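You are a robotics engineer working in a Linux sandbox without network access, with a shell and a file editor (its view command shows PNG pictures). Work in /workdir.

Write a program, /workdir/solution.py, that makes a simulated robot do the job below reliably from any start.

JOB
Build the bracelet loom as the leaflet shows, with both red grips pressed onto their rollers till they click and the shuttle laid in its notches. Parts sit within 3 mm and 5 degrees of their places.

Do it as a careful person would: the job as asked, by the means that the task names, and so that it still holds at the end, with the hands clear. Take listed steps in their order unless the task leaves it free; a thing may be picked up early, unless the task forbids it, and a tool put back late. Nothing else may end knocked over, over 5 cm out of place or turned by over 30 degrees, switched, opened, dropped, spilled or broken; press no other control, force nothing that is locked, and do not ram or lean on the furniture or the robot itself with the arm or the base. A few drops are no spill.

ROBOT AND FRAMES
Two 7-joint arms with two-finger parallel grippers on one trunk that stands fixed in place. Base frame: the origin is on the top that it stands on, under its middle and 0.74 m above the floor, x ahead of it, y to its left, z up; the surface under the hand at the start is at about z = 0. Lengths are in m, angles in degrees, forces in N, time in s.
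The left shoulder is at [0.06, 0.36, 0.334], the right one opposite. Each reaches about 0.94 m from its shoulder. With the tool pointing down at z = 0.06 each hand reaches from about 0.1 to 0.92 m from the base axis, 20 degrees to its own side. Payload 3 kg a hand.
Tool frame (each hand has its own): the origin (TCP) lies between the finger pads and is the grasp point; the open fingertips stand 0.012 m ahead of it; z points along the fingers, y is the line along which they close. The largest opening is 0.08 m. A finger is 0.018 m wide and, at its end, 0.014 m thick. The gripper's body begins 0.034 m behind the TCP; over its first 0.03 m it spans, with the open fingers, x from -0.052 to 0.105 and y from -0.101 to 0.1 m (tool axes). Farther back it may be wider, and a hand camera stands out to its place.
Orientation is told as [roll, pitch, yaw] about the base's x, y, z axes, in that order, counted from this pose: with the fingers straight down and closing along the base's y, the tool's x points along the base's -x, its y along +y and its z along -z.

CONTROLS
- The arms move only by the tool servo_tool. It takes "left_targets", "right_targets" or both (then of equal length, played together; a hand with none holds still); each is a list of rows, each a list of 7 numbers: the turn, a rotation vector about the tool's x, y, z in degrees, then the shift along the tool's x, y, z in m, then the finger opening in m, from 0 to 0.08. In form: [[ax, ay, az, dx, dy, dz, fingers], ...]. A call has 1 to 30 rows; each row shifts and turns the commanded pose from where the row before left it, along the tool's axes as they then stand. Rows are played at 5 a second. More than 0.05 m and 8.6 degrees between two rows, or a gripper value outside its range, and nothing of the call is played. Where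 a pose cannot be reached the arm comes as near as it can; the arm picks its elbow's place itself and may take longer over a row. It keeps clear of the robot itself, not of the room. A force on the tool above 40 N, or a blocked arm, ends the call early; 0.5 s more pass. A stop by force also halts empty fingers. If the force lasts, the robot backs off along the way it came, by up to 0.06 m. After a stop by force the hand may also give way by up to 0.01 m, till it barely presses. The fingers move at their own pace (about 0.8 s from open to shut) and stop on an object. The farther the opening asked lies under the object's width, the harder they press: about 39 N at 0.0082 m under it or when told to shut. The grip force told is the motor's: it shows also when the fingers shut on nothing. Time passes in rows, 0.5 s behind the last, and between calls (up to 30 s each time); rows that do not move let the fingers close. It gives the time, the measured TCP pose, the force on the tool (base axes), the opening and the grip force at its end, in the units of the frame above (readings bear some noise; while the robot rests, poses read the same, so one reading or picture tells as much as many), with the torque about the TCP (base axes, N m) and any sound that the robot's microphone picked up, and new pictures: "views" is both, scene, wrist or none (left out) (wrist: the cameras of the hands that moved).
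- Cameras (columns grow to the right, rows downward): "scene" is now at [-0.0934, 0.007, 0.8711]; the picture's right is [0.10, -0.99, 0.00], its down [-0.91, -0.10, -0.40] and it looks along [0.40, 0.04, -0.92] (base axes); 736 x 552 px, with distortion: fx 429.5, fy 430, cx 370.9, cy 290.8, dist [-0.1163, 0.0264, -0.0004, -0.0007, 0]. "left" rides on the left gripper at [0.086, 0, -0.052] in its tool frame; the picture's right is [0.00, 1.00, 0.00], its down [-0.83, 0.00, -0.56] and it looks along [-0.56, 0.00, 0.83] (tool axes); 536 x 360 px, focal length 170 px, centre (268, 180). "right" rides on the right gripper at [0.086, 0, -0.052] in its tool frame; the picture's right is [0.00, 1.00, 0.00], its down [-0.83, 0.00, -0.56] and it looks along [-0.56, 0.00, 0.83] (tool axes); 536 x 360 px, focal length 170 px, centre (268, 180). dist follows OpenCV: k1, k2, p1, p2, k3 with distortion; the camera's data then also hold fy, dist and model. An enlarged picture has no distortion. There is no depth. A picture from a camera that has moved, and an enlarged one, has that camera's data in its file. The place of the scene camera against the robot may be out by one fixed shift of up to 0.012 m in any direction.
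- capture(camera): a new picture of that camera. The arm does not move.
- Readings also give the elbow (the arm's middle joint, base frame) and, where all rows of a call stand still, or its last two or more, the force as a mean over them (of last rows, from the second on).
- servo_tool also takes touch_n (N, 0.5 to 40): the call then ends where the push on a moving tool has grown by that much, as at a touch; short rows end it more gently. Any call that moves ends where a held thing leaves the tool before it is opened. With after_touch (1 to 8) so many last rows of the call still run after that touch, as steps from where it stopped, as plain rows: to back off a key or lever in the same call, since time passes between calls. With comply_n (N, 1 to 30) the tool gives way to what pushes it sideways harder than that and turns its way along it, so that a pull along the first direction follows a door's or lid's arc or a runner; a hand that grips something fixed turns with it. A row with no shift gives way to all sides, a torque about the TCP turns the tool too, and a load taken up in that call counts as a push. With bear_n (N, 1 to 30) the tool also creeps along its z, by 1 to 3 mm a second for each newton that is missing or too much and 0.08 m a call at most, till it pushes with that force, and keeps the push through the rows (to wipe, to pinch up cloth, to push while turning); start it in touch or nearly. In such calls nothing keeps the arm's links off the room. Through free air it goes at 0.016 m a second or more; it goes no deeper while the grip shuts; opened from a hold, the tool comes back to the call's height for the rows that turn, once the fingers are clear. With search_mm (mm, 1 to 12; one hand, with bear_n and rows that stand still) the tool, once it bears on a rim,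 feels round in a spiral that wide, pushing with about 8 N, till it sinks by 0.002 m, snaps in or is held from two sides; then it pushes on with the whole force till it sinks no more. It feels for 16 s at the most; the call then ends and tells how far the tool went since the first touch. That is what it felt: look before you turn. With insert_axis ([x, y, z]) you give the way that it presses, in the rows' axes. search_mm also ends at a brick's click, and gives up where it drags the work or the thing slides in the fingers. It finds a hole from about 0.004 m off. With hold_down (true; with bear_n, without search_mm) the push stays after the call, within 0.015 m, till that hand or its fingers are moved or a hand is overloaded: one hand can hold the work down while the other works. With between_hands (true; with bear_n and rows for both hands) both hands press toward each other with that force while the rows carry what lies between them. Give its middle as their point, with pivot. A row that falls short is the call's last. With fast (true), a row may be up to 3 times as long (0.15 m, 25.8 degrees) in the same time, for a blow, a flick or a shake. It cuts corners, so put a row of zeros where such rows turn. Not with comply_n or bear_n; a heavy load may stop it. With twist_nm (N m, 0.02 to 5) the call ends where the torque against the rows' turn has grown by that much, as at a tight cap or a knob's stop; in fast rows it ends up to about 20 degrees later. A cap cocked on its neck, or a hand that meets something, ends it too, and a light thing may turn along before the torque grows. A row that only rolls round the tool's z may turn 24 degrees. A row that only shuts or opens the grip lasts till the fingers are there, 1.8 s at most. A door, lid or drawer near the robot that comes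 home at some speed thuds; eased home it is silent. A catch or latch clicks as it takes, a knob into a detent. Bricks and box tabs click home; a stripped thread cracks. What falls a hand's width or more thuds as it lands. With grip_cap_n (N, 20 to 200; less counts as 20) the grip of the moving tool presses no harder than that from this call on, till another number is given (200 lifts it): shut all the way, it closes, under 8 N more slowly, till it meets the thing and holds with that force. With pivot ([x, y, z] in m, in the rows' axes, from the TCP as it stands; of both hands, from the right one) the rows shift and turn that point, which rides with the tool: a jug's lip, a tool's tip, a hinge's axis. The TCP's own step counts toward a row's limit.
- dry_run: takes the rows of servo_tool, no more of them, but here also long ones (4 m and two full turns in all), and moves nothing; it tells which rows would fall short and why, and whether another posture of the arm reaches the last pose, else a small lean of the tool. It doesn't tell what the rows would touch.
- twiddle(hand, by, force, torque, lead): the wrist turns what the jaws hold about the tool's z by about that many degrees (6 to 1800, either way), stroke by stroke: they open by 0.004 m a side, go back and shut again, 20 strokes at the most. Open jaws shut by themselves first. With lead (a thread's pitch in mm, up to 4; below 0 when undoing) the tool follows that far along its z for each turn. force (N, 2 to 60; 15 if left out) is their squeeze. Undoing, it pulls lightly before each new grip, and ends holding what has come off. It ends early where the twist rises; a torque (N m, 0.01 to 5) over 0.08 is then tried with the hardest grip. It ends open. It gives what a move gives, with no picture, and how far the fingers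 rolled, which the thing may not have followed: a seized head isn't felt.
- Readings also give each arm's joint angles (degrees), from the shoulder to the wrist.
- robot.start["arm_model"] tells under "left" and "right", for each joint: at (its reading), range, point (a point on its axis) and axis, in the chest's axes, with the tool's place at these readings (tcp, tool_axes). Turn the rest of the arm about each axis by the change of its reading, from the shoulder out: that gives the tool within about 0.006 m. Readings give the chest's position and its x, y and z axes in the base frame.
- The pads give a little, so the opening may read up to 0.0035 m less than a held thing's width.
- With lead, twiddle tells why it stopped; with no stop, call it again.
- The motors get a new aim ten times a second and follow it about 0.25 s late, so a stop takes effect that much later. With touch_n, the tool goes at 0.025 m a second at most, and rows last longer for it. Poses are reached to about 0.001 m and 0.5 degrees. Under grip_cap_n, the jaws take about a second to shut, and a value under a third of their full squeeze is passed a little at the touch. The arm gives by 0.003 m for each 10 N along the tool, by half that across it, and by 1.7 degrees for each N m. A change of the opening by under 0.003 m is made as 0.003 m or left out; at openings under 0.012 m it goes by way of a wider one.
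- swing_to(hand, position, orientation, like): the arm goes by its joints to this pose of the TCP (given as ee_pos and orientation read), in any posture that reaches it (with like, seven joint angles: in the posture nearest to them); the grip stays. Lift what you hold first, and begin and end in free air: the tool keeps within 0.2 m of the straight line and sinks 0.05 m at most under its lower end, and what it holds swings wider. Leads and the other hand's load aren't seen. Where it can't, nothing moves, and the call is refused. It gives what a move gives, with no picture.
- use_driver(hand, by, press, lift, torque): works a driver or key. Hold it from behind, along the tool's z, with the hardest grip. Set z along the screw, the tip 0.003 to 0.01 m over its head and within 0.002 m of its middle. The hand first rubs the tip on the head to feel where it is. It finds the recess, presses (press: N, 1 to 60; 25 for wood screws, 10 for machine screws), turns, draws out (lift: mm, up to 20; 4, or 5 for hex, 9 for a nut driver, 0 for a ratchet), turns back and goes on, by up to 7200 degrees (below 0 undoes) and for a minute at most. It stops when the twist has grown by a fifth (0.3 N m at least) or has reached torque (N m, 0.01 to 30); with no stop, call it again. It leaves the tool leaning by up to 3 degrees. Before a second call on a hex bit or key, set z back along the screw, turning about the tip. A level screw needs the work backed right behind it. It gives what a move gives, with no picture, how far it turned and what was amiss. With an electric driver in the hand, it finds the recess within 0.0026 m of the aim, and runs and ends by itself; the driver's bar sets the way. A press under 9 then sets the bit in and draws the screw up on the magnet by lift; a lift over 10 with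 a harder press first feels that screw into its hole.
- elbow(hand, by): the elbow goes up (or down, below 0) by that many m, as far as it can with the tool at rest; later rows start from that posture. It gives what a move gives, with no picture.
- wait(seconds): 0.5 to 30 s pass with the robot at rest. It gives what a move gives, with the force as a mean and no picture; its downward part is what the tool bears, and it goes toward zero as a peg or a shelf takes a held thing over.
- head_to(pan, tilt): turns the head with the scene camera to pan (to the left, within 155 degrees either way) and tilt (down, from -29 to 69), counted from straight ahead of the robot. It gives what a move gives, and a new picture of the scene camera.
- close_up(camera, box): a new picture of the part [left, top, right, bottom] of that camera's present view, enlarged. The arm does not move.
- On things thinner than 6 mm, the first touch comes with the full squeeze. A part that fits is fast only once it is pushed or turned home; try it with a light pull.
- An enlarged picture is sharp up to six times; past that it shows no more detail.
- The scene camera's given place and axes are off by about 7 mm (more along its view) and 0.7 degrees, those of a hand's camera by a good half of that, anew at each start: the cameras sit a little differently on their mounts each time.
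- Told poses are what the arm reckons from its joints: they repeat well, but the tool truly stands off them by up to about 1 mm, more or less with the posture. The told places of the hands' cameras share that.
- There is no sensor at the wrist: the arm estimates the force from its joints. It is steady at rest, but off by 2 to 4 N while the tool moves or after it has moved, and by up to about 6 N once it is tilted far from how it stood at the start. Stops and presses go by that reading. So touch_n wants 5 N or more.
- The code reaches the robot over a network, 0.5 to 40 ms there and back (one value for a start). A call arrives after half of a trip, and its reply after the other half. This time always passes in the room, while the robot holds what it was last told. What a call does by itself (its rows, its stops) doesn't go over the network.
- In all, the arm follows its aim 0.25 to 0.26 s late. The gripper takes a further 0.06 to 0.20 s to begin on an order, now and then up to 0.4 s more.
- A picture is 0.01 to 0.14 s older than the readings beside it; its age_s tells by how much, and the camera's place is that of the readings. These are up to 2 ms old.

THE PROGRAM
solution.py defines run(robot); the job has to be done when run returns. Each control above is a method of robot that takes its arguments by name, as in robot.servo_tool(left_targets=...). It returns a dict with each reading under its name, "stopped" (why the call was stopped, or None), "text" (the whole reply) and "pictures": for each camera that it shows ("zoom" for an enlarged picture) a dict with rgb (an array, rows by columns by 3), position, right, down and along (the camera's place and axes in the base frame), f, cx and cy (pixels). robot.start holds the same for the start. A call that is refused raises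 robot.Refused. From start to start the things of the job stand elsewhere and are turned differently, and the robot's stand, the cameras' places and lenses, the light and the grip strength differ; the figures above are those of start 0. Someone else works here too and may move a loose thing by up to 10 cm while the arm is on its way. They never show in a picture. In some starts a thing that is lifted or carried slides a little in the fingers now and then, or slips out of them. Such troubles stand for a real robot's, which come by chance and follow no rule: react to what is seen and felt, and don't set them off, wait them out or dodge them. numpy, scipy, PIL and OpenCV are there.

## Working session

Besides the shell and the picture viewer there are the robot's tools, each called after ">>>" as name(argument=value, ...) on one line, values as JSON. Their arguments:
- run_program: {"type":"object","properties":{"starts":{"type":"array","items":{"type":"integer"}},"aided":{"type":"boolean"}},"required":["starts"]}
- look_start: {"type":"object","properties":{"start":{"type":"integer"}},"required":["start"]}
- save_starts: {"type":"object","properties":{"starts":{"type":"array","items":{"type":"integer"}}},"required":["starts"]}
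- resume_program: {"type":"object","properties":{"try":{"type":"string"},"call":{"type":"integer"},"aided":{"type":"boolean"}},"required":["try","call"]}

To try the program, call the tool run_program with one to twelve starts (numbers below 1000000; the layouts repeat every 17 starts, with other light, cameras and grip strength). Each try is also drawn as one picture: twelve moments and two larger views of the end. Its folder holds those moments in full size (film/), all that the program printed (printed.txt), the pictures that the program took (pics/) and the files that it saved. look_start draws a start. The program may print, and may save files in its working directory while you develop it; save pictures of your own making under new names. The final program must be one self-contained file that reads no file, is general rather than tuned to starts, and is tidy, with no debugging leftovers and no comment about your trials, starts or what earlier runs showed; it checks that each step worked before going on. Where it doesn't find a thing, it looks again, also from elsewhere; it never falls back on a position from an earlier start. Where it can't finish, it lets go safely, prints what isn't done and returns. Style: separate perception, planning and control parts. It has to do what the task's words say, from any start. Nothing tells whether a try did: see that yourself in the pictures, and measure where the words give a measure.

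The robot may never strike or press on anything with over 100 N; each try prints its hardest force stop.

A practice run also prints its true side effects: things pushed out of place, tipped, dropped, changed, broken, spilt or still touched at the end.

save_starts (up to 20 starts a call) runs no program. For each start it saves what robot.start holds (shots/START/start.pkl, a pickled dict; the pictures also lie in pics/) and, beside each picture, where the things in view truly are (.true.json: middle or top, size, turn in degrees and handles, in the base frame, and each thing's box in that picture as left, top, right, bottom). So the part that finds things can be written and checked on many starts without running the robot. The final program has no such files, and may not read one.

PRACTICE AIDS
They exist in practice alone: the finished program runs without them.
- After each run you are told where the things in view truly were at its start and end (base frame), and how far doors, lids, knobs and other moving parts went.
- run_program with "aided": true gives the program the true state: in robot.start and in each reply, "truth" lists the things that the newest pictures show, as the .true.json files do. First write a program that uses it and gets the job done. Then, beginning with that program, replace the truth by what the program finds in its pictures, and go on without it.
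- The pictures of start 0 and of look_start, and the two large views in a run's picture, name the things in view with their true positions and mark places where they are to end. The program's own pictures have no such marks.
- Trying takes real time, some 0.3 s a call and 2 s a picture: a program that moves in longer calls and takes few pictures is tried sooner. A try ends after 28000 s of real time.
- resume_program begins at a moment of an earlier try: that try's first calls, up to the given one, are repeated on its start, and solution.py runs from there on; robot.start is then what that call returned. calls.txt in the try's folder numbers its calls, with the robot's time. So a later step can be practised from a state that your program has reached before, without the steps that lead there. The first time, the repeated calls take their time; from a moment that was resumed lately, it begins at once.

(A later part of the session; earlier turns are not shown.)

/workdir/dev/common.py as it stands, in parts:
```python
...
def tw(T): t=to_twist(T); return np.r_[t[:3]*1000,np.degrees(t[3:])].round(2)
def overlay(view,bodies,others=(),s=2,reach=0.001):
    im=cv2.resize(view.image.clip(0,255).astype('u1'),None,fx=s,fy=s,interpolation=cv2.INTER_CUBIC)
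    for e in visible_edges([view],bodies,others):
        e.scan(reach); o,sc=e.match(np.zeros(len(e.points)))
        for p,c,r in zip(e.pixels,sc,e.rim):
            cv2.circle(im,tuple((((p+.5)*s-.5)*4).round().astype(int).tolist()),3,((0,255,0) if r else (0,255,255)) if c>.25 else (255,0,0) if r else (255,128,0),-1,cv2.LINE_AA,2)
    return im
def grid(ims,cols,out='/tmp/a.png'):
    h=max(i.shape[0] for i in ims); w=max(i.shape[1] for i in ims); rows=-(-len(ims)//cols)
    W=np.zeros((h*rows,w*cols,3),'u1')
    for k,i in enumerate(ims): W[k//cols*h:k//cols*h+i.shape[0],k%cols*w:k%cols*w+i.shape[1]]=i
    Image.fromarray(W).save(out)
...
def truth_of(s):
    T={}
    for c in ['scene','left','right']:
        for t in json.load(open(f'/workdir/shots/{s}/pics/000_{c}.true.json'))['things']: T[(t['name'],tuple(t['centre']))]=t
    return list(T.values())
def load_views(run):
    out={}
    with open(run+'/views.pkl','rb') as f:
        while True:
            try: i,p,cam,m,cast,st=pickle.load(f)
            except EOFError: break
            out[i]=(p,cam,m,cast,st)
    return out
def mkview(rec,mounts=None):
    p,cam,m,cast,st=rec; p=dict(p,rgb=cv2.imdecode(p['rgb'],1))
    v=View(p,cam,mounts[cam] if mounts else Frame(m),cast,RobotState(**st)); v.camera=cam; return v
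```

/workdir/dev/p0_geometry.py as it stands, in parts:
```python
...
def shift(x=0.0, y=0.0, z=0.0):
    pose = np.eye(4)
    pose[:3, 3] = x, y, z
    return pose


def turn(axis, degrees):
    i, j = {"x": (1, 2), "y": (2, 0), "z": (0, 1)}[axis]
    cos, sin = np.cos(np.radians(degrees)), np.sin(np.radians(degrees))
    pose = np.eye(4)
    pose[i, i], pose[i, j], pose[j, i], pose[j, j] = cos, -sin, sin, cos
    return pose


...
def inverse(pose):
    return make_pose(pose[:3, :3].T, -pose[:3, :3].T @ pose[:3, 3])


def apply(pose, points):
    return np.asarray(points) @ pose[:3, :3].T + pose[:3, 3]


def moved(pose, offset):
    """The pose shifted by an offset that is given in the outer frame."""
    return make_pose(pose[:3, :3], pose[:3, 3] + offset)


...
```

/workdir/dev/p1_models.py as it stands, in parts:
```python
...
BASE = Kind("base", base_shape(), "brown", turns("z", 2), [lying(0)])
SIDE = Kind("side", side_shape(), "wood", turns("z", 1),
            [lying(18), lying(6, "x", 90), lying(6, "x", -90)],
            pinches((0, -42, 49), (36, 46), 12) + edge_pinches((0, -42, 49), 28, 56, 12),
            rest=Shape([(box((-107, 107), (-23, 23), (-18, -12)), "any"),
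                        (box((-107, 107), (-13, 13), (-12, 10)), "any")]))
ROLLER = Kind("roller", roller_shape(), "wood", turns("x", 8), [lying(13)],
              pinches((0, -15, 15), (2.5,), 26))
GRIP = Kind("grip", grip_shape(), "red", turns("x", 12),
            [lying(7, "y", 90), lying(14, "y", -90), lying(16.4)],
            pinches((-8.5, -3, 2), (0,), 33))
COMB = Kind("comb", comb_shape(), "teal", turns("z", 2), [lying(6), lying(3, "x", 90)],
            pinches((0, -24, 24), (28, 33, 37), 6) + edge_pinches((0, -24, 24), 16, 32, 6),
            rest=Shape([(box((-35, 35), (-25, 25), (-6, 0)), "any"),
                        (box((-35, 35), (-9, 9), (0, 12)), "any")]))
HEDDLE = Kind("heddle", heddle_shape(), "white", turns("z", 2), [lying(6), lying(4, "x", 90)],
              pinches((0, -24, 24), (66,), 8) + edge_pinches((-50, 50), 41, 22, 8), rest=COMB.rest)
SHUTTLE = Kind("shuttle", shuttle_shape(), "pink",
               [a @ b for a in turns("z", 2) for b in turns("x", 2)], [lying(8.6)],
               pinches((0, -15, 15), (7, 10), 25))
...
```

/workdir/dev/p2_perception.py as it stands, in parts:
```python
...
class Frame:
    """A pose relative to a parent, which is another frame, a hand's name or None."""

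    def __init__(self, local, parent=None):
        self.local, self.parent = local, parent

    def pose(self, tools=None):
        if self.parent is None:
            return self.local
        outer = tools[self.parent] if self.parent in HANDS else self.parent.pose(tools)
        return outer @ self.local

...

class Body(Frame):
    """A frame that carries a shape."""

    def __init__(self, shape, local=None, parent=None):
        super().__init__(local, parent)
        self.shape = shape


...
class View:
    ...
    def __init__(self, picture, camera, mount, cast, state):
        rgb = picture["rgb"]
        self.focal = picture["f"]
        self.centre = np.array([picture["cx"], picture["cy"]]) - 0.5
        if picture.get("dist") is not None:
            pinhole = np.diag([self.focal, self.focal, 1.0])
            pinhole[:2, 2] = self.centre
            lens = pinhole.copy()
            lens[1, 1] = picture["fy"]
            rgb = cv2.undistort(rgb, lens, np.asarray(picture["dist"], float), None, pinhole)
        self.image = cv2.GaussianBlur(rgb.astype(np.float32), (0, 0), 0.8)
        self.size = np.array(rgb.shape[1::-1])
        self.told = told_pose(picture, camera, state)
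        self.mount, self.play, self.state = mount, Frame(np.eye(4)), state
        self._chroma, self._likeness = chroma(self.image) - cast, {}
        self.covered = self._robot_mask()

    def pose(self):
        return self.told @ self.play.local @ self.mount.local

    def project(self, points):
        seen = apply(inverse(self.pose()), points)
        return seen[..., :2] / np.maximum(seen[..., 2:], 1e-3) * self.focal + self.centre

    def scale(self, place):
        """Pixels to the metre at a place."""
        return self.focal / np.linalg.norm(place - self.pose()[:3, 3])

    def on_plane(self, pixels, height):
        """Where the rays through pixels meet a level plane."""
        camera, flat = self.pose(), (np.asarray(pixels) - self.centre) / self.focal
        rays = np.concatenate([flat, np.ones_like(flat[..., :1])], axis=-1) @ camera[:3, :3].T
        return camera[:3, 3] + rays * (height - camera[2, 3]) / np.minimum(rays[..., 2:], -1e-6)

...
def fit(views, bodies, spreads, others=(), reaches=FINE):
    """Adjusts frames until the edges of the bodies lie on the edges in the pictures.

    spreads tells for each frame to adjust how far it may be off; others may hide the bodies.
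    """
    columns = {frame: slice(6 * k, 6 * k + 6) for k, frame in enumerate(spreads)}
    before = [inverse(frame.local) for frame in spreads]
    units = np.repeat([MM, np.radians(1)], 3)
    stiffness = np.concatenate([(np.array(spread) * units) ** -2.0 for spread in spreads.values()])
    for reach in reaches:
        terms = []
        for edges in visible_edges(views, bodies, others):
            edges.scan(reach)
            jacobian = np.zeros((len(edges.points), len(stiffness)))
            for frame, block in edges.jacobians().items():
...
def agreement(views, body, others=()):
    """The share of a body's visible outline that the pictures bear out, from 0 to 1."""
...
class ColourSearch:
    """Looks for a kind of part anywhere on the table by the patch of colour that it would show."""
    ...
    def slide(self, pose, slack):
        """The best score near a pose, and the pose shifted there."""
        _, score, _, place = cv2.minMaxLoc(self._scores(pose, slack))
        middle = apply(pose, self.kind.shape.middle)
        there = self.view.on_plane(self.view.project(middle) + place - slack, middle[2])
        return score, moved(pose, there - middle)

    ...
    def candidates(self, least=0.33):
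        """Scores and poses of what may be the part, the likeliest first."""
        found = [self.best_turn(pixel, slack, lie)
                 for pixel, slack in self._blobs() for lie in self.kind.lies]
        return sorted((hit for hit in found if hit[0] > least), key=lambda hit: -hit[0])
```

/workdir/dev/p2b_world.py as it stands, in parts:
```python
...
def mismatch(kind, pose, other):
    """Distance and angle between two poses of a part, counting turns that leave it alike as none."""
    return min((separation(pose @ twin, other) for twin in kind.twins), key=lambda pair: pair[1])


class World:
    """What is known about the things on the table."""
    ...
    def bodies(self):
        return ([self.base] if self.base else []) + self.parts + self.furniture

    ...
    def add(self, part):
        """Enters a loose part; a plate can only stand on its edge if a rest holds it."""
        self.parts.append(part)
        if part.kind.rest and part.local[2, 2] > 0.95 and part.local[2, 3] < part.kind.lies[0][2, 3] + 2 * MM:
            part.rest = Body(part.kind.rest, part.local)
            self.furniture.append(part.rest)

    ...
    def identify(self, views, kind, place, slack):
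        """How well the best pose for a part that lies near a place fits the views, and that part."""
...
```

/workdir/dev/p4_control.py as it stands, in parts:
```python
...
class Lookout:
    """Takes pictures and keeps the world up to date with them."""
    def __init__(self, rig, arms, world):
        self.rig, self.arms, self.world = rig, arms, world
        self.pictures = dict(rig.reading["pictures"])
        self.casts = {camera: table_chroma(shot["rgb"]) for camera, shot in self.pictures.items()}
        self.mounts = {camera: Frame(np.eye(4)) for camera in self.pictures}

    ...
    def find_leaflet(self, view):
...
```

>>> run_program(starts=[18,20,21,25,26,29,30,31], aided=true)

```text
start 18: the program ran to its end; ended at 50 s after 44 calls; force stops 0; side effects: none; picture: runs/007_start18/film.png
truly, at the start (base frame, m): loom base middle [0.346, -0.077, 0.011], turned -94.0 degrees; loom side middle [0.421, 0.219, 0.04], turned -94.0 degrees; warp roller middle [0.302, -0.42, 0.013], turned -82.0 degrees; warp comb middle [0.342, -0.301, 0.022], turned -92.0 degrees; loom side middle [0.485, 0.215, 0.04], turned -94.0 degrees; warp roller middle [0.507, -0.443, 0.013], turned -97.0 degrees; warp comb middle [0.392, -0.303, 0.022], turned -92.0 degrees; heddle middle [0.447, -0.305, 0.042], turned -92.0 degrees; shuttle middle [0.206, 0.253, 0.009], turned 84.0 degrees; roller grip middle [0.42, -0.524, 0.011], turned -82.0 degrees; roller grip middle [0.223, -0.103, 0.011], turned 77.0 degrees; parts rest middle [0.395, -0.303, 0.009], turned -92.0 degrees; leaflet middle [0.614, -0.156, 0.133], turned -87.0 degrees; parts rest middle [0.453, 0.217, 0.014], turned -94.0 degrees
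truly, at the end (base frame, m): loom base middle [0.346, -0.077, 0.011], turned -94.0 degrees; loom side middle [0.421, 0.219, 0.04], turned -94.0 degrees; warp roller middle [0.302, -0.42, 0.013], turned -82.0 degrees; warp comb middle [0.342, -0.301, 0.022], turned -92.0 degrees; loom side middle [0.485, 0.215, 0.04], turned -94.0 degrees; warp roller middle [0.507, -0.443, 0.013], turned -97.0 degrees; warp comb middle [0.392, -0.303, 0.022], turned -92.0 degrees; heddle middle [0.447, -0.305, 0.042], turned -92.0 degrees; shuttle middle [0.206, 0.253, 0.009], turned 84.0 degrees; roller grip middle [0.42, -0.524, 0.011], turned -82.0 degrees; roller grip middle [0.223, -0.103, 0.011], turned 77.0 degrees; parts rest middle [0.395, -0.303, 0.009], turned -92.0 degrees; parts rest middle [0.453, 0.217, 0.014], turned -94.0 degrees; leaflet middle [0.614, -0.156, 0.133], turned -87.0 degrees
cal [0.954 0.986 0.962 0.972 0.988 0.988 0.716]
[346.78 -76.45   0.     0.    -0.    86.07] {'scene': array([-2.37, 13.58, -6.15,  0.46,  0.26, -0.22]), 'right': array([ 0.43,  0.84, -5.77, -0.29,  0.15, -0.03]), 'left': array([-1.37, -3.15,  5.8 , -0.03, -0.1 ,  0.15])} [ 511.41 -160.29   16.06   -1.79    2.71  -86.73]
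59.527241706848145 50.1

start 20: the program ran to its end; ended at 54 s after 45 calls; force stops 0; side effects: none; picture: runs/007_start20/film.png
truly, at the start (base frame, m): loom base middle [0.233, 0.06, 0.011], turned 76.0 degrees; loom side middle [0.418, 0.403, 0.04], turned -100.0 degrees; warp roller middle [0.413, -0.329, 0.013], turned -80.0 degrees; warp comb middle [0.322, -0.223, 0.022], turned -86.0 degrees; loom side middle [0.482, 0.392, 0.04], turned -100.0 degrees; warp roller middle [0.301, -0.42, 0.013], turned -70.0 degrees; warp comb middle [0.372, -0.219, 0.022], turned -86.0 degrees; heddle middle [0.427, -0.216, 0.042], turned -86.0 degrees; shuttle middle [0.243, 0.286, 0.009], turned 146.0 degrees; roller grip middle [0.414, -0.086, 0.011], turned 111.0 degrees; roller grip middle [0.341, -0.499, 0.011], turned -50.0 degrees; leaflet middle [0.634, 0.05, 0.133], turned -90.0 degrees; parts rest middle [0.375, -0.219, 0.009], turned -86.0 degrees; parts rest middle [0.45, 0.397, 0.014], turned -100.0 degrees
truly, at the end (base frame, m): loom base middle [0.233, 0.06, 0.011], turned 76.0 degrees; loom side middle [0.418, 0.403, 0.04], turned -100.0 degrees; warp roller middle [0.413, -0.329, 0.013], turned -80.0 degrees; warp comb middle [0.322, -0.223, 0.022], turned -86.0 degrees; loom side middle [0.482, 0.392, 0.04], turned -100.0 degrees; warp roller middle [0.301, -0.42, 0.013], turned -70.0 degrees; warp comb middle [0.372, -0.219, 0.022], turned -86.0 degrees; heddle middle [0.427, -0.216, 0.042], turned -86.0 degrees; shuttle middle [0.243, 0.286, 0.009], turned 146.0 degrees; roller grip middle [0.414, -0.086, 0.011], turned 111.0 degrees; roller grip middle [0.341, -0.499, 0.011], turned -50.0 degrees; parts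 rest middle [0.375, -0.219, 0.009], turned -86.0 degrees; parts rest middle [0.45, 0.397, 0.014], turned -100.0 degrees; leaflet middle [0.634, 0.05, 0.133], turned -90.0 degrees
cal [0.825 0.992 0.986 0.99  0.984 0.986 0.716]
[232.12  60.72   0.    -0.01   0.01  76.23] {'scene': array([-12.75,  10.25,  -5.88,   0.53,   0.32,  -0.14]), 'right': array([-0.32, -2.19,  0.99,  0.12,  0.26,  0.28]), 'left': array([-3.65, -2.04,  4.03, -0.26,  0.54, -0.01])} [533.47  51.    14.11  -2.81   1.95 -89.94]
58.66280746459961 54.0

start 21: the program ran to its end; ended at 61 s after 53 calls; force stops 0; side effects: none; picture: runs/007_start21/film.png
truly, at the start (base frame, m): loom base middle [0.212, -0.138, 0.011], turned -173.0 degrees; loom side middle [0.341, 0.204, 0.04], turned -90.0 degrees; warp roller middle [0.38, -0.419, 0.013], turned -95.0 degrees; warp comb middle [0.33, -0.312, 0.022], turned -96.0 degrees; loom side middle [0.406, 0.204, 0.04], turned -90.0 degrees; warp roller middle [0.31, -0.503, 0.013], turned -123.0 degrees; warp comb middle [0.379, -0.317, 0.022], turned -96.0 degrees; heddle middle [0.434, -0.324, 0.042], turned -96.0 degrees; shuttle middle [0.159, 0.071, 0.009], turned -119.0 degrees; roller grip middle [0.398, -0.086, 0.011], turned 97.0 degrees; roller grip middle [0.24, -0.291, 0.011], turned -142.0 degrees; leaflet middle [0.58, -0.026, 0.133], turned -89.0 degrees; parts rest middle [0.382, -0.318, 0.009], turned -96.0 degrees; parts rest middle [0.374, 0.204, 0.014], turned -90.0 degrees
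truly, at the end (base frame, m): loom base middle [0.212, -0.138, 0.011], turned -173.0 degrees; loom side middle [0.341, 0.204, 0.04], turned -90.0 degrees; warp roller middle [0.38, -0.419, 0.013], turned -95.0 degrees; warp comb middle [0.33, -0.312, 0.022], turned -96.0 degrees; loom side middle [0.406, 0.204, 0.04], turned -90.0 degrees; warp roller middle [0.31, -0.503, 0.013], turned -123.0 degrees; warp comb middle [0.379, -0.317, 0.022], turned -96.0 degrees; heddle middle [0.434, -0.324, 0.042], turned -96.0 degrees; shuttle middle [0.159, 0.071, 0.009], turned -119.0 degrees; roller grip middle [0.398, -0.086, 0.011], turned 97.0 degrees; roller grip middle [0.24, -0.291, 0.011], turned -142.0 degrees; parts rest middle [0.382, -0.318, 0.009], turned -96.0 degrees; parts rest middle [0.374, 0.204, 0.014], turned -90.0 degrees; leaflet middle [0.58, -0.026, 0.133], turned -89.0 degrees
cal [0.983 0.981 0.984 0.81  0.924 0.984 0.961]
[ 211.22 -137.96   -0.     -0.     -0.      7.5 ] {'scene': array([-9.05, -5.24, -9.56, -1.54,  0.12, -0.33]), 'right': array([-4.91, -0.76, -6.99,  0.19, -0.04, -0.18]), 'left': array([-1.77, -0.01, -5.46,  0.12,  0.09,  0.17])} [477.13 -25.6   14.55  -4.01   3.5  -89.39]
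63.91333198547363 60.9

start 25: the program ran to its end; ended at 52 s after 43 calls; force stops 0; side effects: none; picture: runs/007_start25/film.png
truly, at the start (base frame, m): loom base middle [0.255, -0.031, 0.011], turned -62.0 degrees; loom side middle [0.385, 0.272, 0.04], turned -81.0 degrees; warp roller middle [0.413, -0.419, 0.013], turned -94.0 degrees; warp comb middle [0.33, -0.321, 0.022], turned -93.0 degrees; loom side middle [0.45, 0.282, 0.04], turned -81.0 degrees; warp roller middle [0.233, -0.409, 0.013], turned -102.0 degrees; warp comb middle [0.38, -0.323, 0.022], turned -93.0 degrees; heddle middle [0.435, -0.326, 0.042], turned -93.0 degrees; shuttle middle [0.246, 0.268, 0.009], turned -67.0 degrees; roller grip middle [0.44, -0.198, 0.011], turned 39.0 degrees; roller grip middle [0.382, -0.602, 0.011], turned 166.0 degrees; leaflet middle [0.611, -0.04, 0.133], turned -90.0 degrees; parts rest middle [0.382, -0.323, 0.009], turned -93.0 degrees; parts rest middle [0.418, 0.277, 0.014], turned -81.0 degrees
truly, at the end (base frame, m): loom base middle [0.255, -0.031, 0.011], turned -62.0 degrees; loom side middle [0.385, 0.272, 0.04], turned -81.0 degrees; warp roller middle [0.413, -0.419, 0.013], turned -94.0 degrees; warp comb middle [0.33, -0.321, 0.022], turned -93.0 degrees; loom side middle [0.45, 0.282, 0.04], turned -81.0 degrees; warp roller middle [0.233, -0.409, 0.013], turned -102.0 degrees; warp comb middle [0.38, -0.323, 0.022], turned -93.0 degrees; heddle middle [0.435, -0.326, 0.042], turned -93.0 degrees; shuttle middle [0.246, 0.268, 0.009], turned -67.0 degrees; roller grip middle [0.44, -0.198, 0.011], turned 39.0 degrees; roller grip middle [0.382, -0.602, 0.011], turned 166.0 degrees; parts rest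 middle [0.382, -0.323, 0.009], turned -93.0 degrees; parts rest middle [0.418, 0.277, 0.014], turned -81.0 degrees; leaflet middle [0.611, -0.04, 0.133], turned -90.0 degrees
cal [0.985 0.989 0.987 0.973 0.991 0.988 0.928]
[254.69 -31.01   0.    -0.     0.   117.93] {'scene': array([24.02, 19.43,  7.04,  0.98, -1.23,  1.13]), 'right': array([ 1.48,  1.55, -0.05, -0.29,  0.14,  0.03]), 'left': array([-1.01, -2.63, -5.92, -0.18, -0.14,  0.25])} [510.36 -39.57  16.4   -1.72   3.56 -89.83]
roller NONE
60.597198724746704 51.7

start 26: the program ran to its end; ended at 51 s after 44 calls; force stops 0; side effects: none; picture: runs/007_start26/film.png
truly, at the start (base frame, m): loom base middle [0.21, -0.017, 0.011], turned 53.0 degrees; loom side middle [0.245, 0.312, 0.04], turned -87.0 degrees; warp roller middle [0.251, -0.38, 0.013], turned -89.0 degrees; warp comb middle [0.293, -0.26, 0.022], turned -72.0 degrees; loom side middle [0.31, 0.315, 0.04], turned -87.0 degrees; warp roller middle [0.439, -0.362, 0.013], turned -71.0 degrees; warp comb middle [0.341, -0.245, 0.022], turned -72.0 degrees; heddle middle [0.393, -0.228, 0.042], turned -72.0 degrees; shuttle middle [0.149, 0.237, 0.009], turned 76.0 degrees; roller grip middle [0.165, -0.301, 0.011], turned 163.0 degrees; roller grip middle [0.361, -0.499, 0.011], turned -10.0 degrees; leaflet middle [0.55, -0.037, 0.133], turned -91.0 degrees; parts rest middle [0.343, -0.244, 0.009], turned -72.0 degrees; parts rest middle [0.277, 0.314, 0.014], turned -87.0 degrees
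truly, at the end (base frame, m): loom base middle [0.21, -0.017, 0.011], turned 53.0 degrees; loom side middle [0.245, 0.312, 0.04], turned -87.0 degrees; warp roller middle [0.251, -0.38, 0.013], turned -89.0 degrees; warp comb middle [0.293, -0.26, 0.022], turned -72.0 degrees; loom side middle [0.31, 0.315, 0.04], turned -87.0 degrees; warp roller middle [0.439, -0.362, 0.013], turned -71.0 degrees; warp comb middle [0.341, -0.245, 0.022], turned -72.0 degrees; heddle middle [0.393, -0.228, 0.042], turned -72.0 degrees; shuttle middle [0.149, 0.237, 0.009], turned 76.0 degrees; roller grip middle [0.165, -0.301, 0.011], turned 163.0 degrees; roller grip middle [0.361, -0.499, 0.011], turned -10.0 degrees; parts rest middle [0.343, -0.244, 0.009], turned -72.0 degrees; parts rest middle [0.277, 0.314, 0.014], turned -87.0 degrees; leaflet middle [0.55, -0.037, 0.133], turned -91.0 degrees
cal [0.982 0.99  0.986 0.986 0.984 0.851 0.927]
[210.11 -17.24   0.     0.01  -0.    54.39] {'scene': array([-43.82,  32.54,   4.89,   2.1 ,   2.4 ,  -0.75]), 'right': array([-4.14, -1.26, -0.01, -0.38,  0.27, -0.29]), 'left': array([-6.23,  0.7 , -2.53, -0.28,  0.41, -0.61])} [446.83 -32.98  24.53  -3.87   0.24 -89.64]
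58.406545877456665 51.5

start 29: the program ran to its end; ended at 58 s after 46 calls; force stops 0; side effects: none; picture: runs/007_start29/film.png
truly, at the start (base frame, m): loom base middle [0.201, -0.113, 0.011], turned -179.0 degrees; loom side middle [0.378, 0.152, 0.04], turned -87.0 degrees; warp roller middle [0.446, -0.524, 0.013], turned -76.0 degrees; loom side middle [0.442, 0.156, 0.04], turned -87.0 degrees; warp roller middle [0.293, -0.61, 0.013], turned -97.0 degrees; warp comb middle [0.296, -0.42, 0.022], turned -71.0 degrees; heddle middle [0.348, -0.402, 0.042], turned -71.0 degrees; shuttle middle [0.25, 0.267, 0.009], turned -16.0 degrees; roller grip middle [0.206, -0.251, 0.011], turned 71.0 degrees; roller grip middle [0.406, -0.156, 0.011], turned -34.0 degrees; leaflet middle [0.617, -0.134, 0.133], turned -86.0 degrees; parts rest middle [0.41, 0.154, 0.014], turned -87.0 degrees; parts rest middle [0.298, -0.419, 0.009], turned -71.0 degrees
truly, at the end (base frame, m): loom base middle [0.201, -0.113, 0.011], turned -179.0 degrees; loom side middle [0.378, 0.152, 0.04], turned -87.0 degrees; warp roller middle [0.446, -0.524, 0.013], turned -76.0 degrees; warp comb middle [0.248, -0.436, 0.022], turned -71.0 degrees; loom side middle [0.442, 0.156, 0.04], turned -87.0 degrees; warp roller middle [0.293, -0.61, 0.013], turned -97.0 degrees; warp comb middle [0.296, -0.42, 0.022], turned -71.0 degrees; heddle middle [0.348, -0.402, 0.042], turned -71.0 degrees; shuttle middle [0.25, 0.267, 0.009], turned -16.0 degrees; roller grip middle [0.206, -0.251, 0.011], turned 71.0 degrees; roller grip middle [0.406, -0.156, 0.011], turned -34.0 degrees; parts rest middle [0.298, -0.419, 0.009], turned -71.0 degrees; parts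 rest middle [0.41, 0.154, 0.014], turned -87.0 degrees; leaflet middle [0.617, -0.134, 0.133], turned -86.0 degrees
cal [0.976 0.959 0.984 0.943 0.987 0.989 0.975]
[ 200.44 -113.      0.     -0.      0.01    2.07] {'scene': array([11.27,  8.4 , -4.51,  0.22, -0.3 ,  0.01]), 'right': array([-2.95, -2.89, -9.94, -0.32,  0.42, -0.66]), 'left': array([ 1.64, -1.31, -1.33,  0.35,  0.2 , -0.81])} [ 514.4  -136.2    17.66   -2.05    3.15  -84.62]
comb NONE
61.83561396598816 57.9

start 30: the program ran to its end; ended at 53 s after 43 calls; force stops 0; side effects: none; picture: runs/007_start30/film.png
truly, at the start (base frame, m): loom base middle [0.367, -0.028, 0.011], turned -125.0 degrees; loom side middle [0.346, 0.294, 0.04], turned -66.0 degrees; warp roller middle [0.363, -0.382, 0.013], turned -86.0 degrees; warp comb middle [0.306, -0.279, 0.022], turned -91.0 degrees; loom side middle [0.405, 0.321, 0.04], turned -66.0 degrees; warp roller middle [0.327, -0.532, 0.013], turned -100.0 degrees; warp comb middle [0.356, -0.28, 0.022], turned -91.0 degrees; heddle middle [0.411, -0.281, 0.042], turned -91.0 degrees; shuttle middle [0.087, 0.109, 0.009], turned -110.0 degrees; roller grip middle [0.236, -0.435, 0.011], turned 157.0 degrees; roller grip middle [0.157, -0.167, 0.011], turned -28.0 degrees; leaflet middle [0.617, -0.006, 0.133], turned -91.0 degrees; parts rest middle [0.358, -0.28, 0.009], turned -91.0 degrees; parts rest middle [0.376, 0.307, 0.014], turned -66.0 degrees
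truly, at the end (base frame, m): loom base middle [0.367, -0.028, 0.011], turned -125.0 degrees; loom side middle [0.346, 0.294, 0.04], turned -66.0 degrees; warp roller middle [0.363, -0.382, 0.013], turned -86.0 degrees; warp comb middle [0.306, -0.279, 0.022], turned -91.0 degrees; loom side middle [0.405, 0.321, 0.04], turned -66.0 degrees; warp roller middle [0.327, -0.532, 0.013], turned -100.0 degrees; warp comb middle [0.356, -0.28, 0.022], turned -91.0 degrees; heddle middle [0.411, -0.281, 0.042], turned -91.0 degrees; shuttle middle [0.087, 0.109, 0.009], turned -110.0 degrees; roller grip middle [0.236, -0.435, 0.011], turned 157.0 degrees; roller grip middle [0.157, -0.167, 0.011], turned -28.0 degrees; parts rest middle [0.358, -0.28, 0.009], turned -91.0 degrees; parts rest middle [0.376, 0.307, 0.014], turned -66.0 degrees; leaflet middle [0.617, -0.006, 0.133], turned -91.0 degrees
cal [0.987 0.991 0.967 0.991 0.987 0.977 0.691]
[366.95 -28.33   0.     0.     0.01  56.15] {'scene': array([-48.73,  21.75,  -1.65,   2.01,   2.6 ,  -1.66]), 'right': array([-1.07,  3.8 ,  6.36,  0.11,  0.85, -1.23]), 'left': array([ 3.26, -4.28,  5.62,  0.04,  0.14, -0.88])} [513.47  -2.71  17.79  -3.69   0.15 -90.12]
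grip NONE
60.258013010025024 53.0

start 31: the program ran to its end; ended at 53 s after 44 calls; force stops 0; side effects: none; picture: runs/007_start31/film.png
truly, at the start (base frame, m): loom base middle [0.293, 0.056, 0.011], turned -89.0 degrees; loom side middle [0.275, 0.373, 0.04], turned -62.0 degrees; warp roller middle [0.317, -0.324, 0.013], turned -76.0 degrees; warp comb middle [0.265, -0.189, 0.022], turned -95.0 degrees; loom side middle [0.332, 0.403, 0.04], turned -62.0 degrees; warp roller middle [0.425, -0.384, 0.013], turned -93.0 degrees; warp comb middle [0.315, -0.194, 0.022], turned -95.0 degrees; heddle middle [0.37, -0.199, 0.042], turned -95.0 degrees; shuttle middle [0.098, 0.115, 0.009], turned -54.0 degrees; roller grip middle [0.404, -0.093, 0.011], turned 97.0 degrees; roller grip middle [0.21, -0.282, 0.011], turned -46.0 degrees; leaflet middle [0.554, 0.065, 0.133], turned -94.0 degrees; parts rest middle [0.318, -0.194, 0.009], turned -95.0 degrees
truly, at the end (base frame, m): loom base middle [0.293, 0.056, 0.011], turned -89.0 degrees; loom side middle [0.275, 0.373, 0.04], turned -62.0 degrees; warp roller middle [0.317, -0.324, 0.013], turned -76.0 degrees; warp comb middle [0.265, -0.189, 0.022], turned -95.0 degrees; loom side middle [0.332, 0.403, 0.04], turned -62.0 degrees; warp roller middle [0.425, -0.384, 0.013], turned -93.0 degrees; warp comb middle [0.315, -0.194, 0.022], turned -95.0 degrees; heddle middle [0.37, -0.199, 0.042], turned -95.0 degrees; shuttle middle [0.098, 0.115, 0.009], turned -54.0 degrees; roller grip middle [0.404, -0.093, 0.011], turned 97.0 degrees; roller grip middle [0.21, -0.282, 0.011], turned -46.0 degrees; parts rest middle [0.318, -0.194, 0.009], turned -95.0 degrees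; parts rest middle [0.303, 0.388, 0.014], turned -62.0 degrees; leaflet middle [0.554, 0.065, 0.133], turned -94.0 degrees
cal [0.98  0.989 0.978 0.991 0.963 0.986 0.732]
[293.    55.62   0.    -0.01   0.01  90.67] {'scene': array([-12.44,   2.8 ,  10.02,  -0.07,  -0.06,  -0.62]), 'right': array([-1.65, -1.82, -1.68,  0.21, -0.08,  0.09]), 'left': array([-1.08, -2.15, -1.79, -0.02, -0.05, -0.03])} [453.75  71.18  13.89  -3.01   2.5  -94.86]
60.89835071563721 53.2
```

```bash
cd /workdir; python - <<'E'
p='/workdir/dev/p2_perception.py'; s=open(p).read()
s=s.replace('''    def __init__(self, local, parent=None):
        self.local, self.parent = local, parent
''','''    def __init__(self, local, parent=None):
        self.local, self.parent = local, parent

    def expected(self):
        """The local pose that a fit keeps near to."""
        return self.local
''')
s=s.replace('''class Body(Frame):''','''class Correction(Frame):
    """How a camera truly sits against its told pose."""

    def __init__(self):
        super().__init__(np.eye(4))

    def expected(self):
        return np.eye(4)


class Body(Frame):''')
s=s.replace("mount, Frame(np.eye(4)), state","mount, Correction(), state")
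s=s.replace("before = [inverse(frame.local) for","before = [inverse(frame.expected()) for")
open(p,'w').write(s)
p='/workdir/dev/p4_control.py'; s=open(p).read()
s=s.replace("{camera: Frame(np.eye(4)) for","{camera: Correction() for")
open(p,'w').write(s)
E
cat > dev/t_id.py <<'E'
exec(open('dev/common.py').read())
KN={k.name:k for k in(SIDE,ROLLER,GRIP,COMB,HEDDLE,SHUTTLE,BASE)}
def truth_poses(s):
    out=[]
    for t in truth_of(s%17):
        n=t['name'].split()[-1]
        if n in KN:
            T=shift(*t['centre'][:2])@turn('z',t['yaw'])
            if n=='roller': T=T@turn('z',-90)@shift(x=-.0075)
            out.append((KN[n],T@KN[n].lies[0]))
    return out
if __name__=='__main__':
  ims=[]
  for run in sorted(glob.glob('runs/00[67]_*')):
    s=int(run.split('start')[1])
    if sys.argv[1:] and str(s) not in sys.argv[1:]: continue
    R=load_views(run); tr=truth_poses(s); t0=time.time()
    m={'scene':Correction()}; w=World(); w.base=Body(BASE.shape,[T for k,T in tr if k is BASE][0])
    z=mkview(R[8],m); sc,T=ColourSearch(z,BASE,[]).slide(w.base.local,int(.045*z.scale(w.base.local[:3,3])))
    m['scene'].local=inverse(z.told)@moved(z.told,(w.base.local-T)[:3,3])
    fit([z],[w.base],{m['scene']:(6,6,8,.5,.5,.5)})
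    print(s,tw(m['scene'].local),round(agreement([z],w.base),2))
    v=mkview(R[10],m); zs=[mkview(R[i],m) for i in R if i>10 and R[i][1]=='scene']
    w.furniture=[Lookout.find_leaflet(None,v)]
    for k in (SHUTTLE,SIDE,SIDE,ROLLER,ROLLER,GRIP,GRIP,COMB,COMB,HEDDLE):
        c=ColourSearch(v,k,w.bodies()).candidates()
        if not c: print(k.name,'NONE'); continue
        place=apply(c[0][1],k.shape.middle)
        z=min(zs,key=lambda z:np.linalg.norm(z.project(place)-z.size/2))
        t1=time.time(); tri=w.identify([z],k,place,.012); p=tri[0][2]; w.add(p)
        T=min((T for kk,T in tr if kk is k),key=lambda T:np.linalg.norm(T[:3,3]-p.local[:3,3]))
        d,a=mismatch(k,p.local,T)
        print('   ',k.name,f'{d*1000:.0f}mm {a:.0f}° {time.time()-t1:.1f}s',' '.join(f'{t[0]:.2f}/{t[1]:.2f}' for t in tri))
        if len(sys.argv)==2: ims.append(overlay(z,[p],w.bodies(),s=.7))
    if len(sys.argv)==2: ims.append(overlay(v,w.bodies(),w.bodies(),s=.7)); grid(ims,3)
E
python dev/t_id.py 0 18 25 26 30; python dev/t_id.py 29
```

```text
0 [-7.13 11.94  1.37  1.41  0.01 -0.59] 0.93
    shuttle 3mm 1° 0.3s 0.63/1.00
    side 3mm 0° 1.3s 0.70/0.86 0.60/0.86 0.25/0.64 0.24/0.62 0.20/0.64 0.20/0.62
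    side 3mm 0° 1.3s 0.71/0.83 0.61/0.83 0.26/0.63 0.26/0.64 0.19/0.64 0.19/0.63
    roller 2mm 0° 0.2s 0.74/0.91 0.63/0.91
    roller 3mm 0° 0.2s 0.93/0.94 0.82/0.94
    grip 1mm 14° 0.4s 0.82/0.93 0.66/0.92 0.51/0.87 0.46/0.87
    grip 0mm 15° 0.4s 0.85/0.93 0.80/0.92 0.70/0.82 0.56/0.82
    comb 1mm 1° 0.4s 0.72/0.84 0.11/0.48 0.10/0.48
    comb 2mm 1° 0.4s 0.73/0.84 0.13/0.51 0.10/0.51
    heddle 1mm 1° 0.4s 0.72/0.90 0.13/0.52 0.12/0.52
18 [-1.4  11.97 -6.62  0.33  0.24 -0.16] 0.71
    shuttle 1mm 1° 0.2s 0.72/0.98
    side 1mm 0° 1.1s 0.70/0.87 0.60/0.87 0.21/0.59 0.21/0.59 0.19/0.59 0.19/0.59
    side 1mm 0° 1.2s 0.71/0.85 0.62/0.85 0.22/0.63 0.22/0.62 0.18/0.62 0.17/0.63
    roller 3mm 0° 0.1s 0.90/0.89 0.78/0.89
    roller 3mm 0° 0.2s 0.89/0.81 0.78/0.81
    grip 0mm 14° 0.4s 0.88/0.95 0.69/0.94 0.66/0.87 0.52/0.87
    grip 2mm 15° 0.3s 0.88/0.94 0.78/0.94 0.72/0.94 0.67/0.93
    comb 1mm 0° 0.3s 0.70/0.84 0.27/0.55 0.17/0.55
    comb 1mm 0° 0.3s 0.71/0.84 0.27/0.59 0.18/0.59
    heddle 2mm 0° 0.3s 0.78/0.92 0.17/0.59 0.17/0.59
25 [13.55  8.93  7.09  0.37 -0.6   0.84] 0.94
    shuttle 3mm 1° 0.3s 0.69/1.00
    side 4mm 0° 1.4s 0.50/0.87 0.48/0.87 0.21/0.62 0.21/0.62 0.18/0.62 0.18/0.62
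    side 5mm 180° 1.4s 0.49/0.86 0.49/0.86 0.22/0.64 0.22/0.65 0.19/0.64 0.19/0.65
    roller 2mm 0° 0.2s 0.80/0.88 0.70/0.88
roller NONE
    grip 1mm 14° 0.4s 0.83/0.96 0.64/0.92 0.56/0.94 0.56/0.92
    grip 2mm 15° 0.4s 0.87/0.94 0.65/0.93 0.65/0.93 0.59/0.92
    comb 0mm 0° 0.4s 0.69/0.83 0.23/0.57 0.13/0.57
    comb 0mm 0° 0.5s 0.71/0.82 0.12/0.53 0.10/0.53
    heddle 1mm 0° 0.4s 0.79/0.89 0.15/0.56 0.15/0.56
26 [-8.11  6.24 10.66  0.49  0.35  1.18] 0.72
    shuttle 3mm 1° 0.3s 0.68/0.97
    side 3mm 1° 1.3s 0.70/0.86 0.60/0.86 0.22/0.54 0.22/0.54 0.17/0.54 0.17/0.54
    side 2mm 1° 1.4s 0.69/0.71 0.57/0.71 0.36/0.47 0.36/0.47 0.21/0.47 0.21/0.47
    roller 5mm 1° 0.2s 0.89/0.94 0.80/0.94
    roller 3mm 1° 0.2s 0.89/0.86 0.79/0.86
    grip 2mm 15° 0.4s 0.87/0.96 0.61/0.94 0.59/0.87 0.55/0.87
    grip 5mm 15° 0.4s 0.87/0.94 0.66/0.94 0.66/0.94 0.58/0.92
    comb 2mm 1° 0.4s 0.76/0.86 0.12/0.42 0.11/0.42
    comb 2mm 1° 0.4s 0.74/0.85 0.11/0.46 0.11/0.46
    heddle 2mm 1° 0.4s 0.78/0.93 0.17/0.47 0.16/0.47
30 [-15.13  -0.35   0.72   0.88   0.55  -0.39] 0.69
    shuttle 2mm 0° 0.2s 0.70/0.99
    side 0mm 1° 1.4s 0.56/0.86 0.42/0.86 0.19/0.59 0.19/0.61 0.10/0.61 0.10/0.59
    side 1mm 1° 1.4s 0.53/0.85 0.43/0.85 0.22/0.64 0.22/0.63 0.19/0.63 0.18/0.64
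    roller 3mm 1° 0.2s 0.92/0.93 0.84/0.93
    roller 2mm 1° 0.2s 0.85/0.89 0.73/0.89
    grip 2mm 14° 0.4s 0.82/0.94 0.72/0.93 0.63/0.86 0.55/0.86
grip NONE
    comb 1mm 0° 0.3s 0.71/0.85 0.15/0.51 0.11/0.51
    comb 2mm 0° 0.4s 0.70/0.83 0.22/0.54 0.13/0.54
    heddle 2mm 0° 0.4s 0.79/0.91 0.17/0.54 0.17/0.54
29 [ 3.29  5.89 -4.64  0.08  0.3   0.92] 0.99
    shuttle 4mm 0° 0.3s 0.74/0.99
    side 3mm 0° 1.3s 0.55/0.88 0.48/0.88 0.23/0.59 0.23/0.59 0.20/0.59 0.20/0.59
    side 5mm 0° 1.4s 0.55/0.87 0.48/0.87 0.26/0.63 0.26/0.62 0.20/0.62 0.20/0.63
    roller 5mm 0° 0.2s 0.94/0.94 0.82/0.94
    roller 6mm 1° 0.2s 0.93/0.93 0.84/0.93
    grip 1mm 15° 0.4s 0.86/0.96 0.69/0.95 0.59/0.86 0.50/0.86
    grip 2mm 14° 0.4s 0.87/0.97 0.71/0.95 0.67/0.91 0.58/0.91
    comb 3mm 0° 0.4s 0.73/0.83 0.10/0.36 0.08/0.36
comb NONE
    heddle 3mm 0° 0.4s 0.78/0.94 0.26/0.43 0.26/0.43
```

View /tmp/a.png

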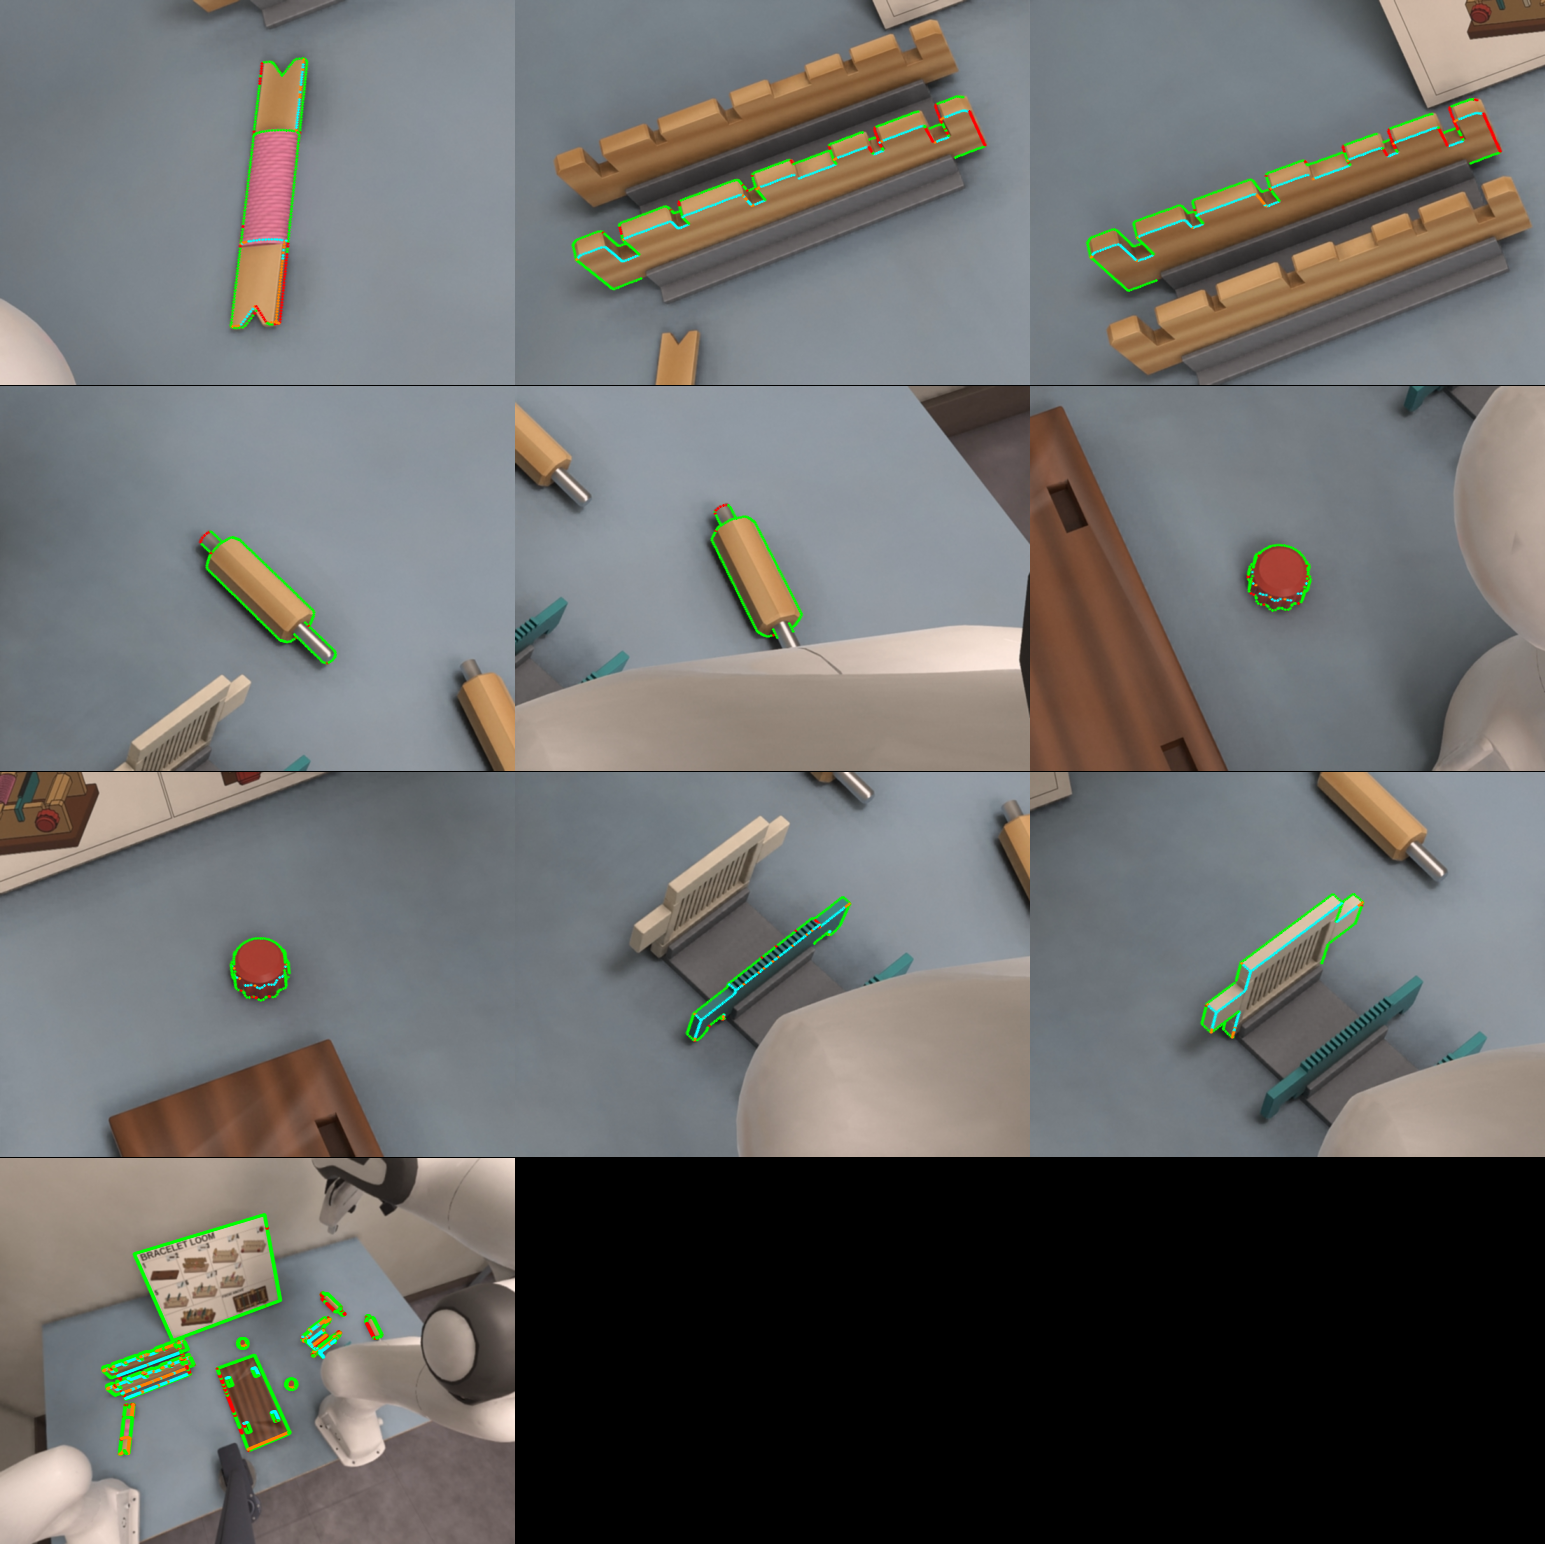

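```bash
cd /workdir; cat > /tmp/t.py <<'E'
__name__='x'; exec(open('dev/t_id.py').read())
ims=[]
for s in (18,26,30,25):
    R=load_views(f'runs/007_start{s}'); tr=truth_poses(s)
    m={'scene':Correction()}; b=Body(BASE.shape,[T for k,T in tr if k is BASE][0])
    z=mkview(R[8],m); sc,T=ColourSearch(z,BASE,[]).slide(b.local,int(.045*z.scale(b.local[:3,3])))
    m['scene'].local=inverse(z.told)@moved(z.told,(b.local-T)[:3,3])
    fit([z],[b],{m['scene']:(6,6,8,.5,.5,.5)})
    if s==25:
        z=mkview(R[12],m); w=World(); t=w.identify([z],SIDE,z.on_plane(z.size/2,.04),.012); b=t[0][2]
    ims.append(overlay(z,[b],s=1))
grid(ims,2)
E
python /tmp/t.py
```

```text
(no output)
```

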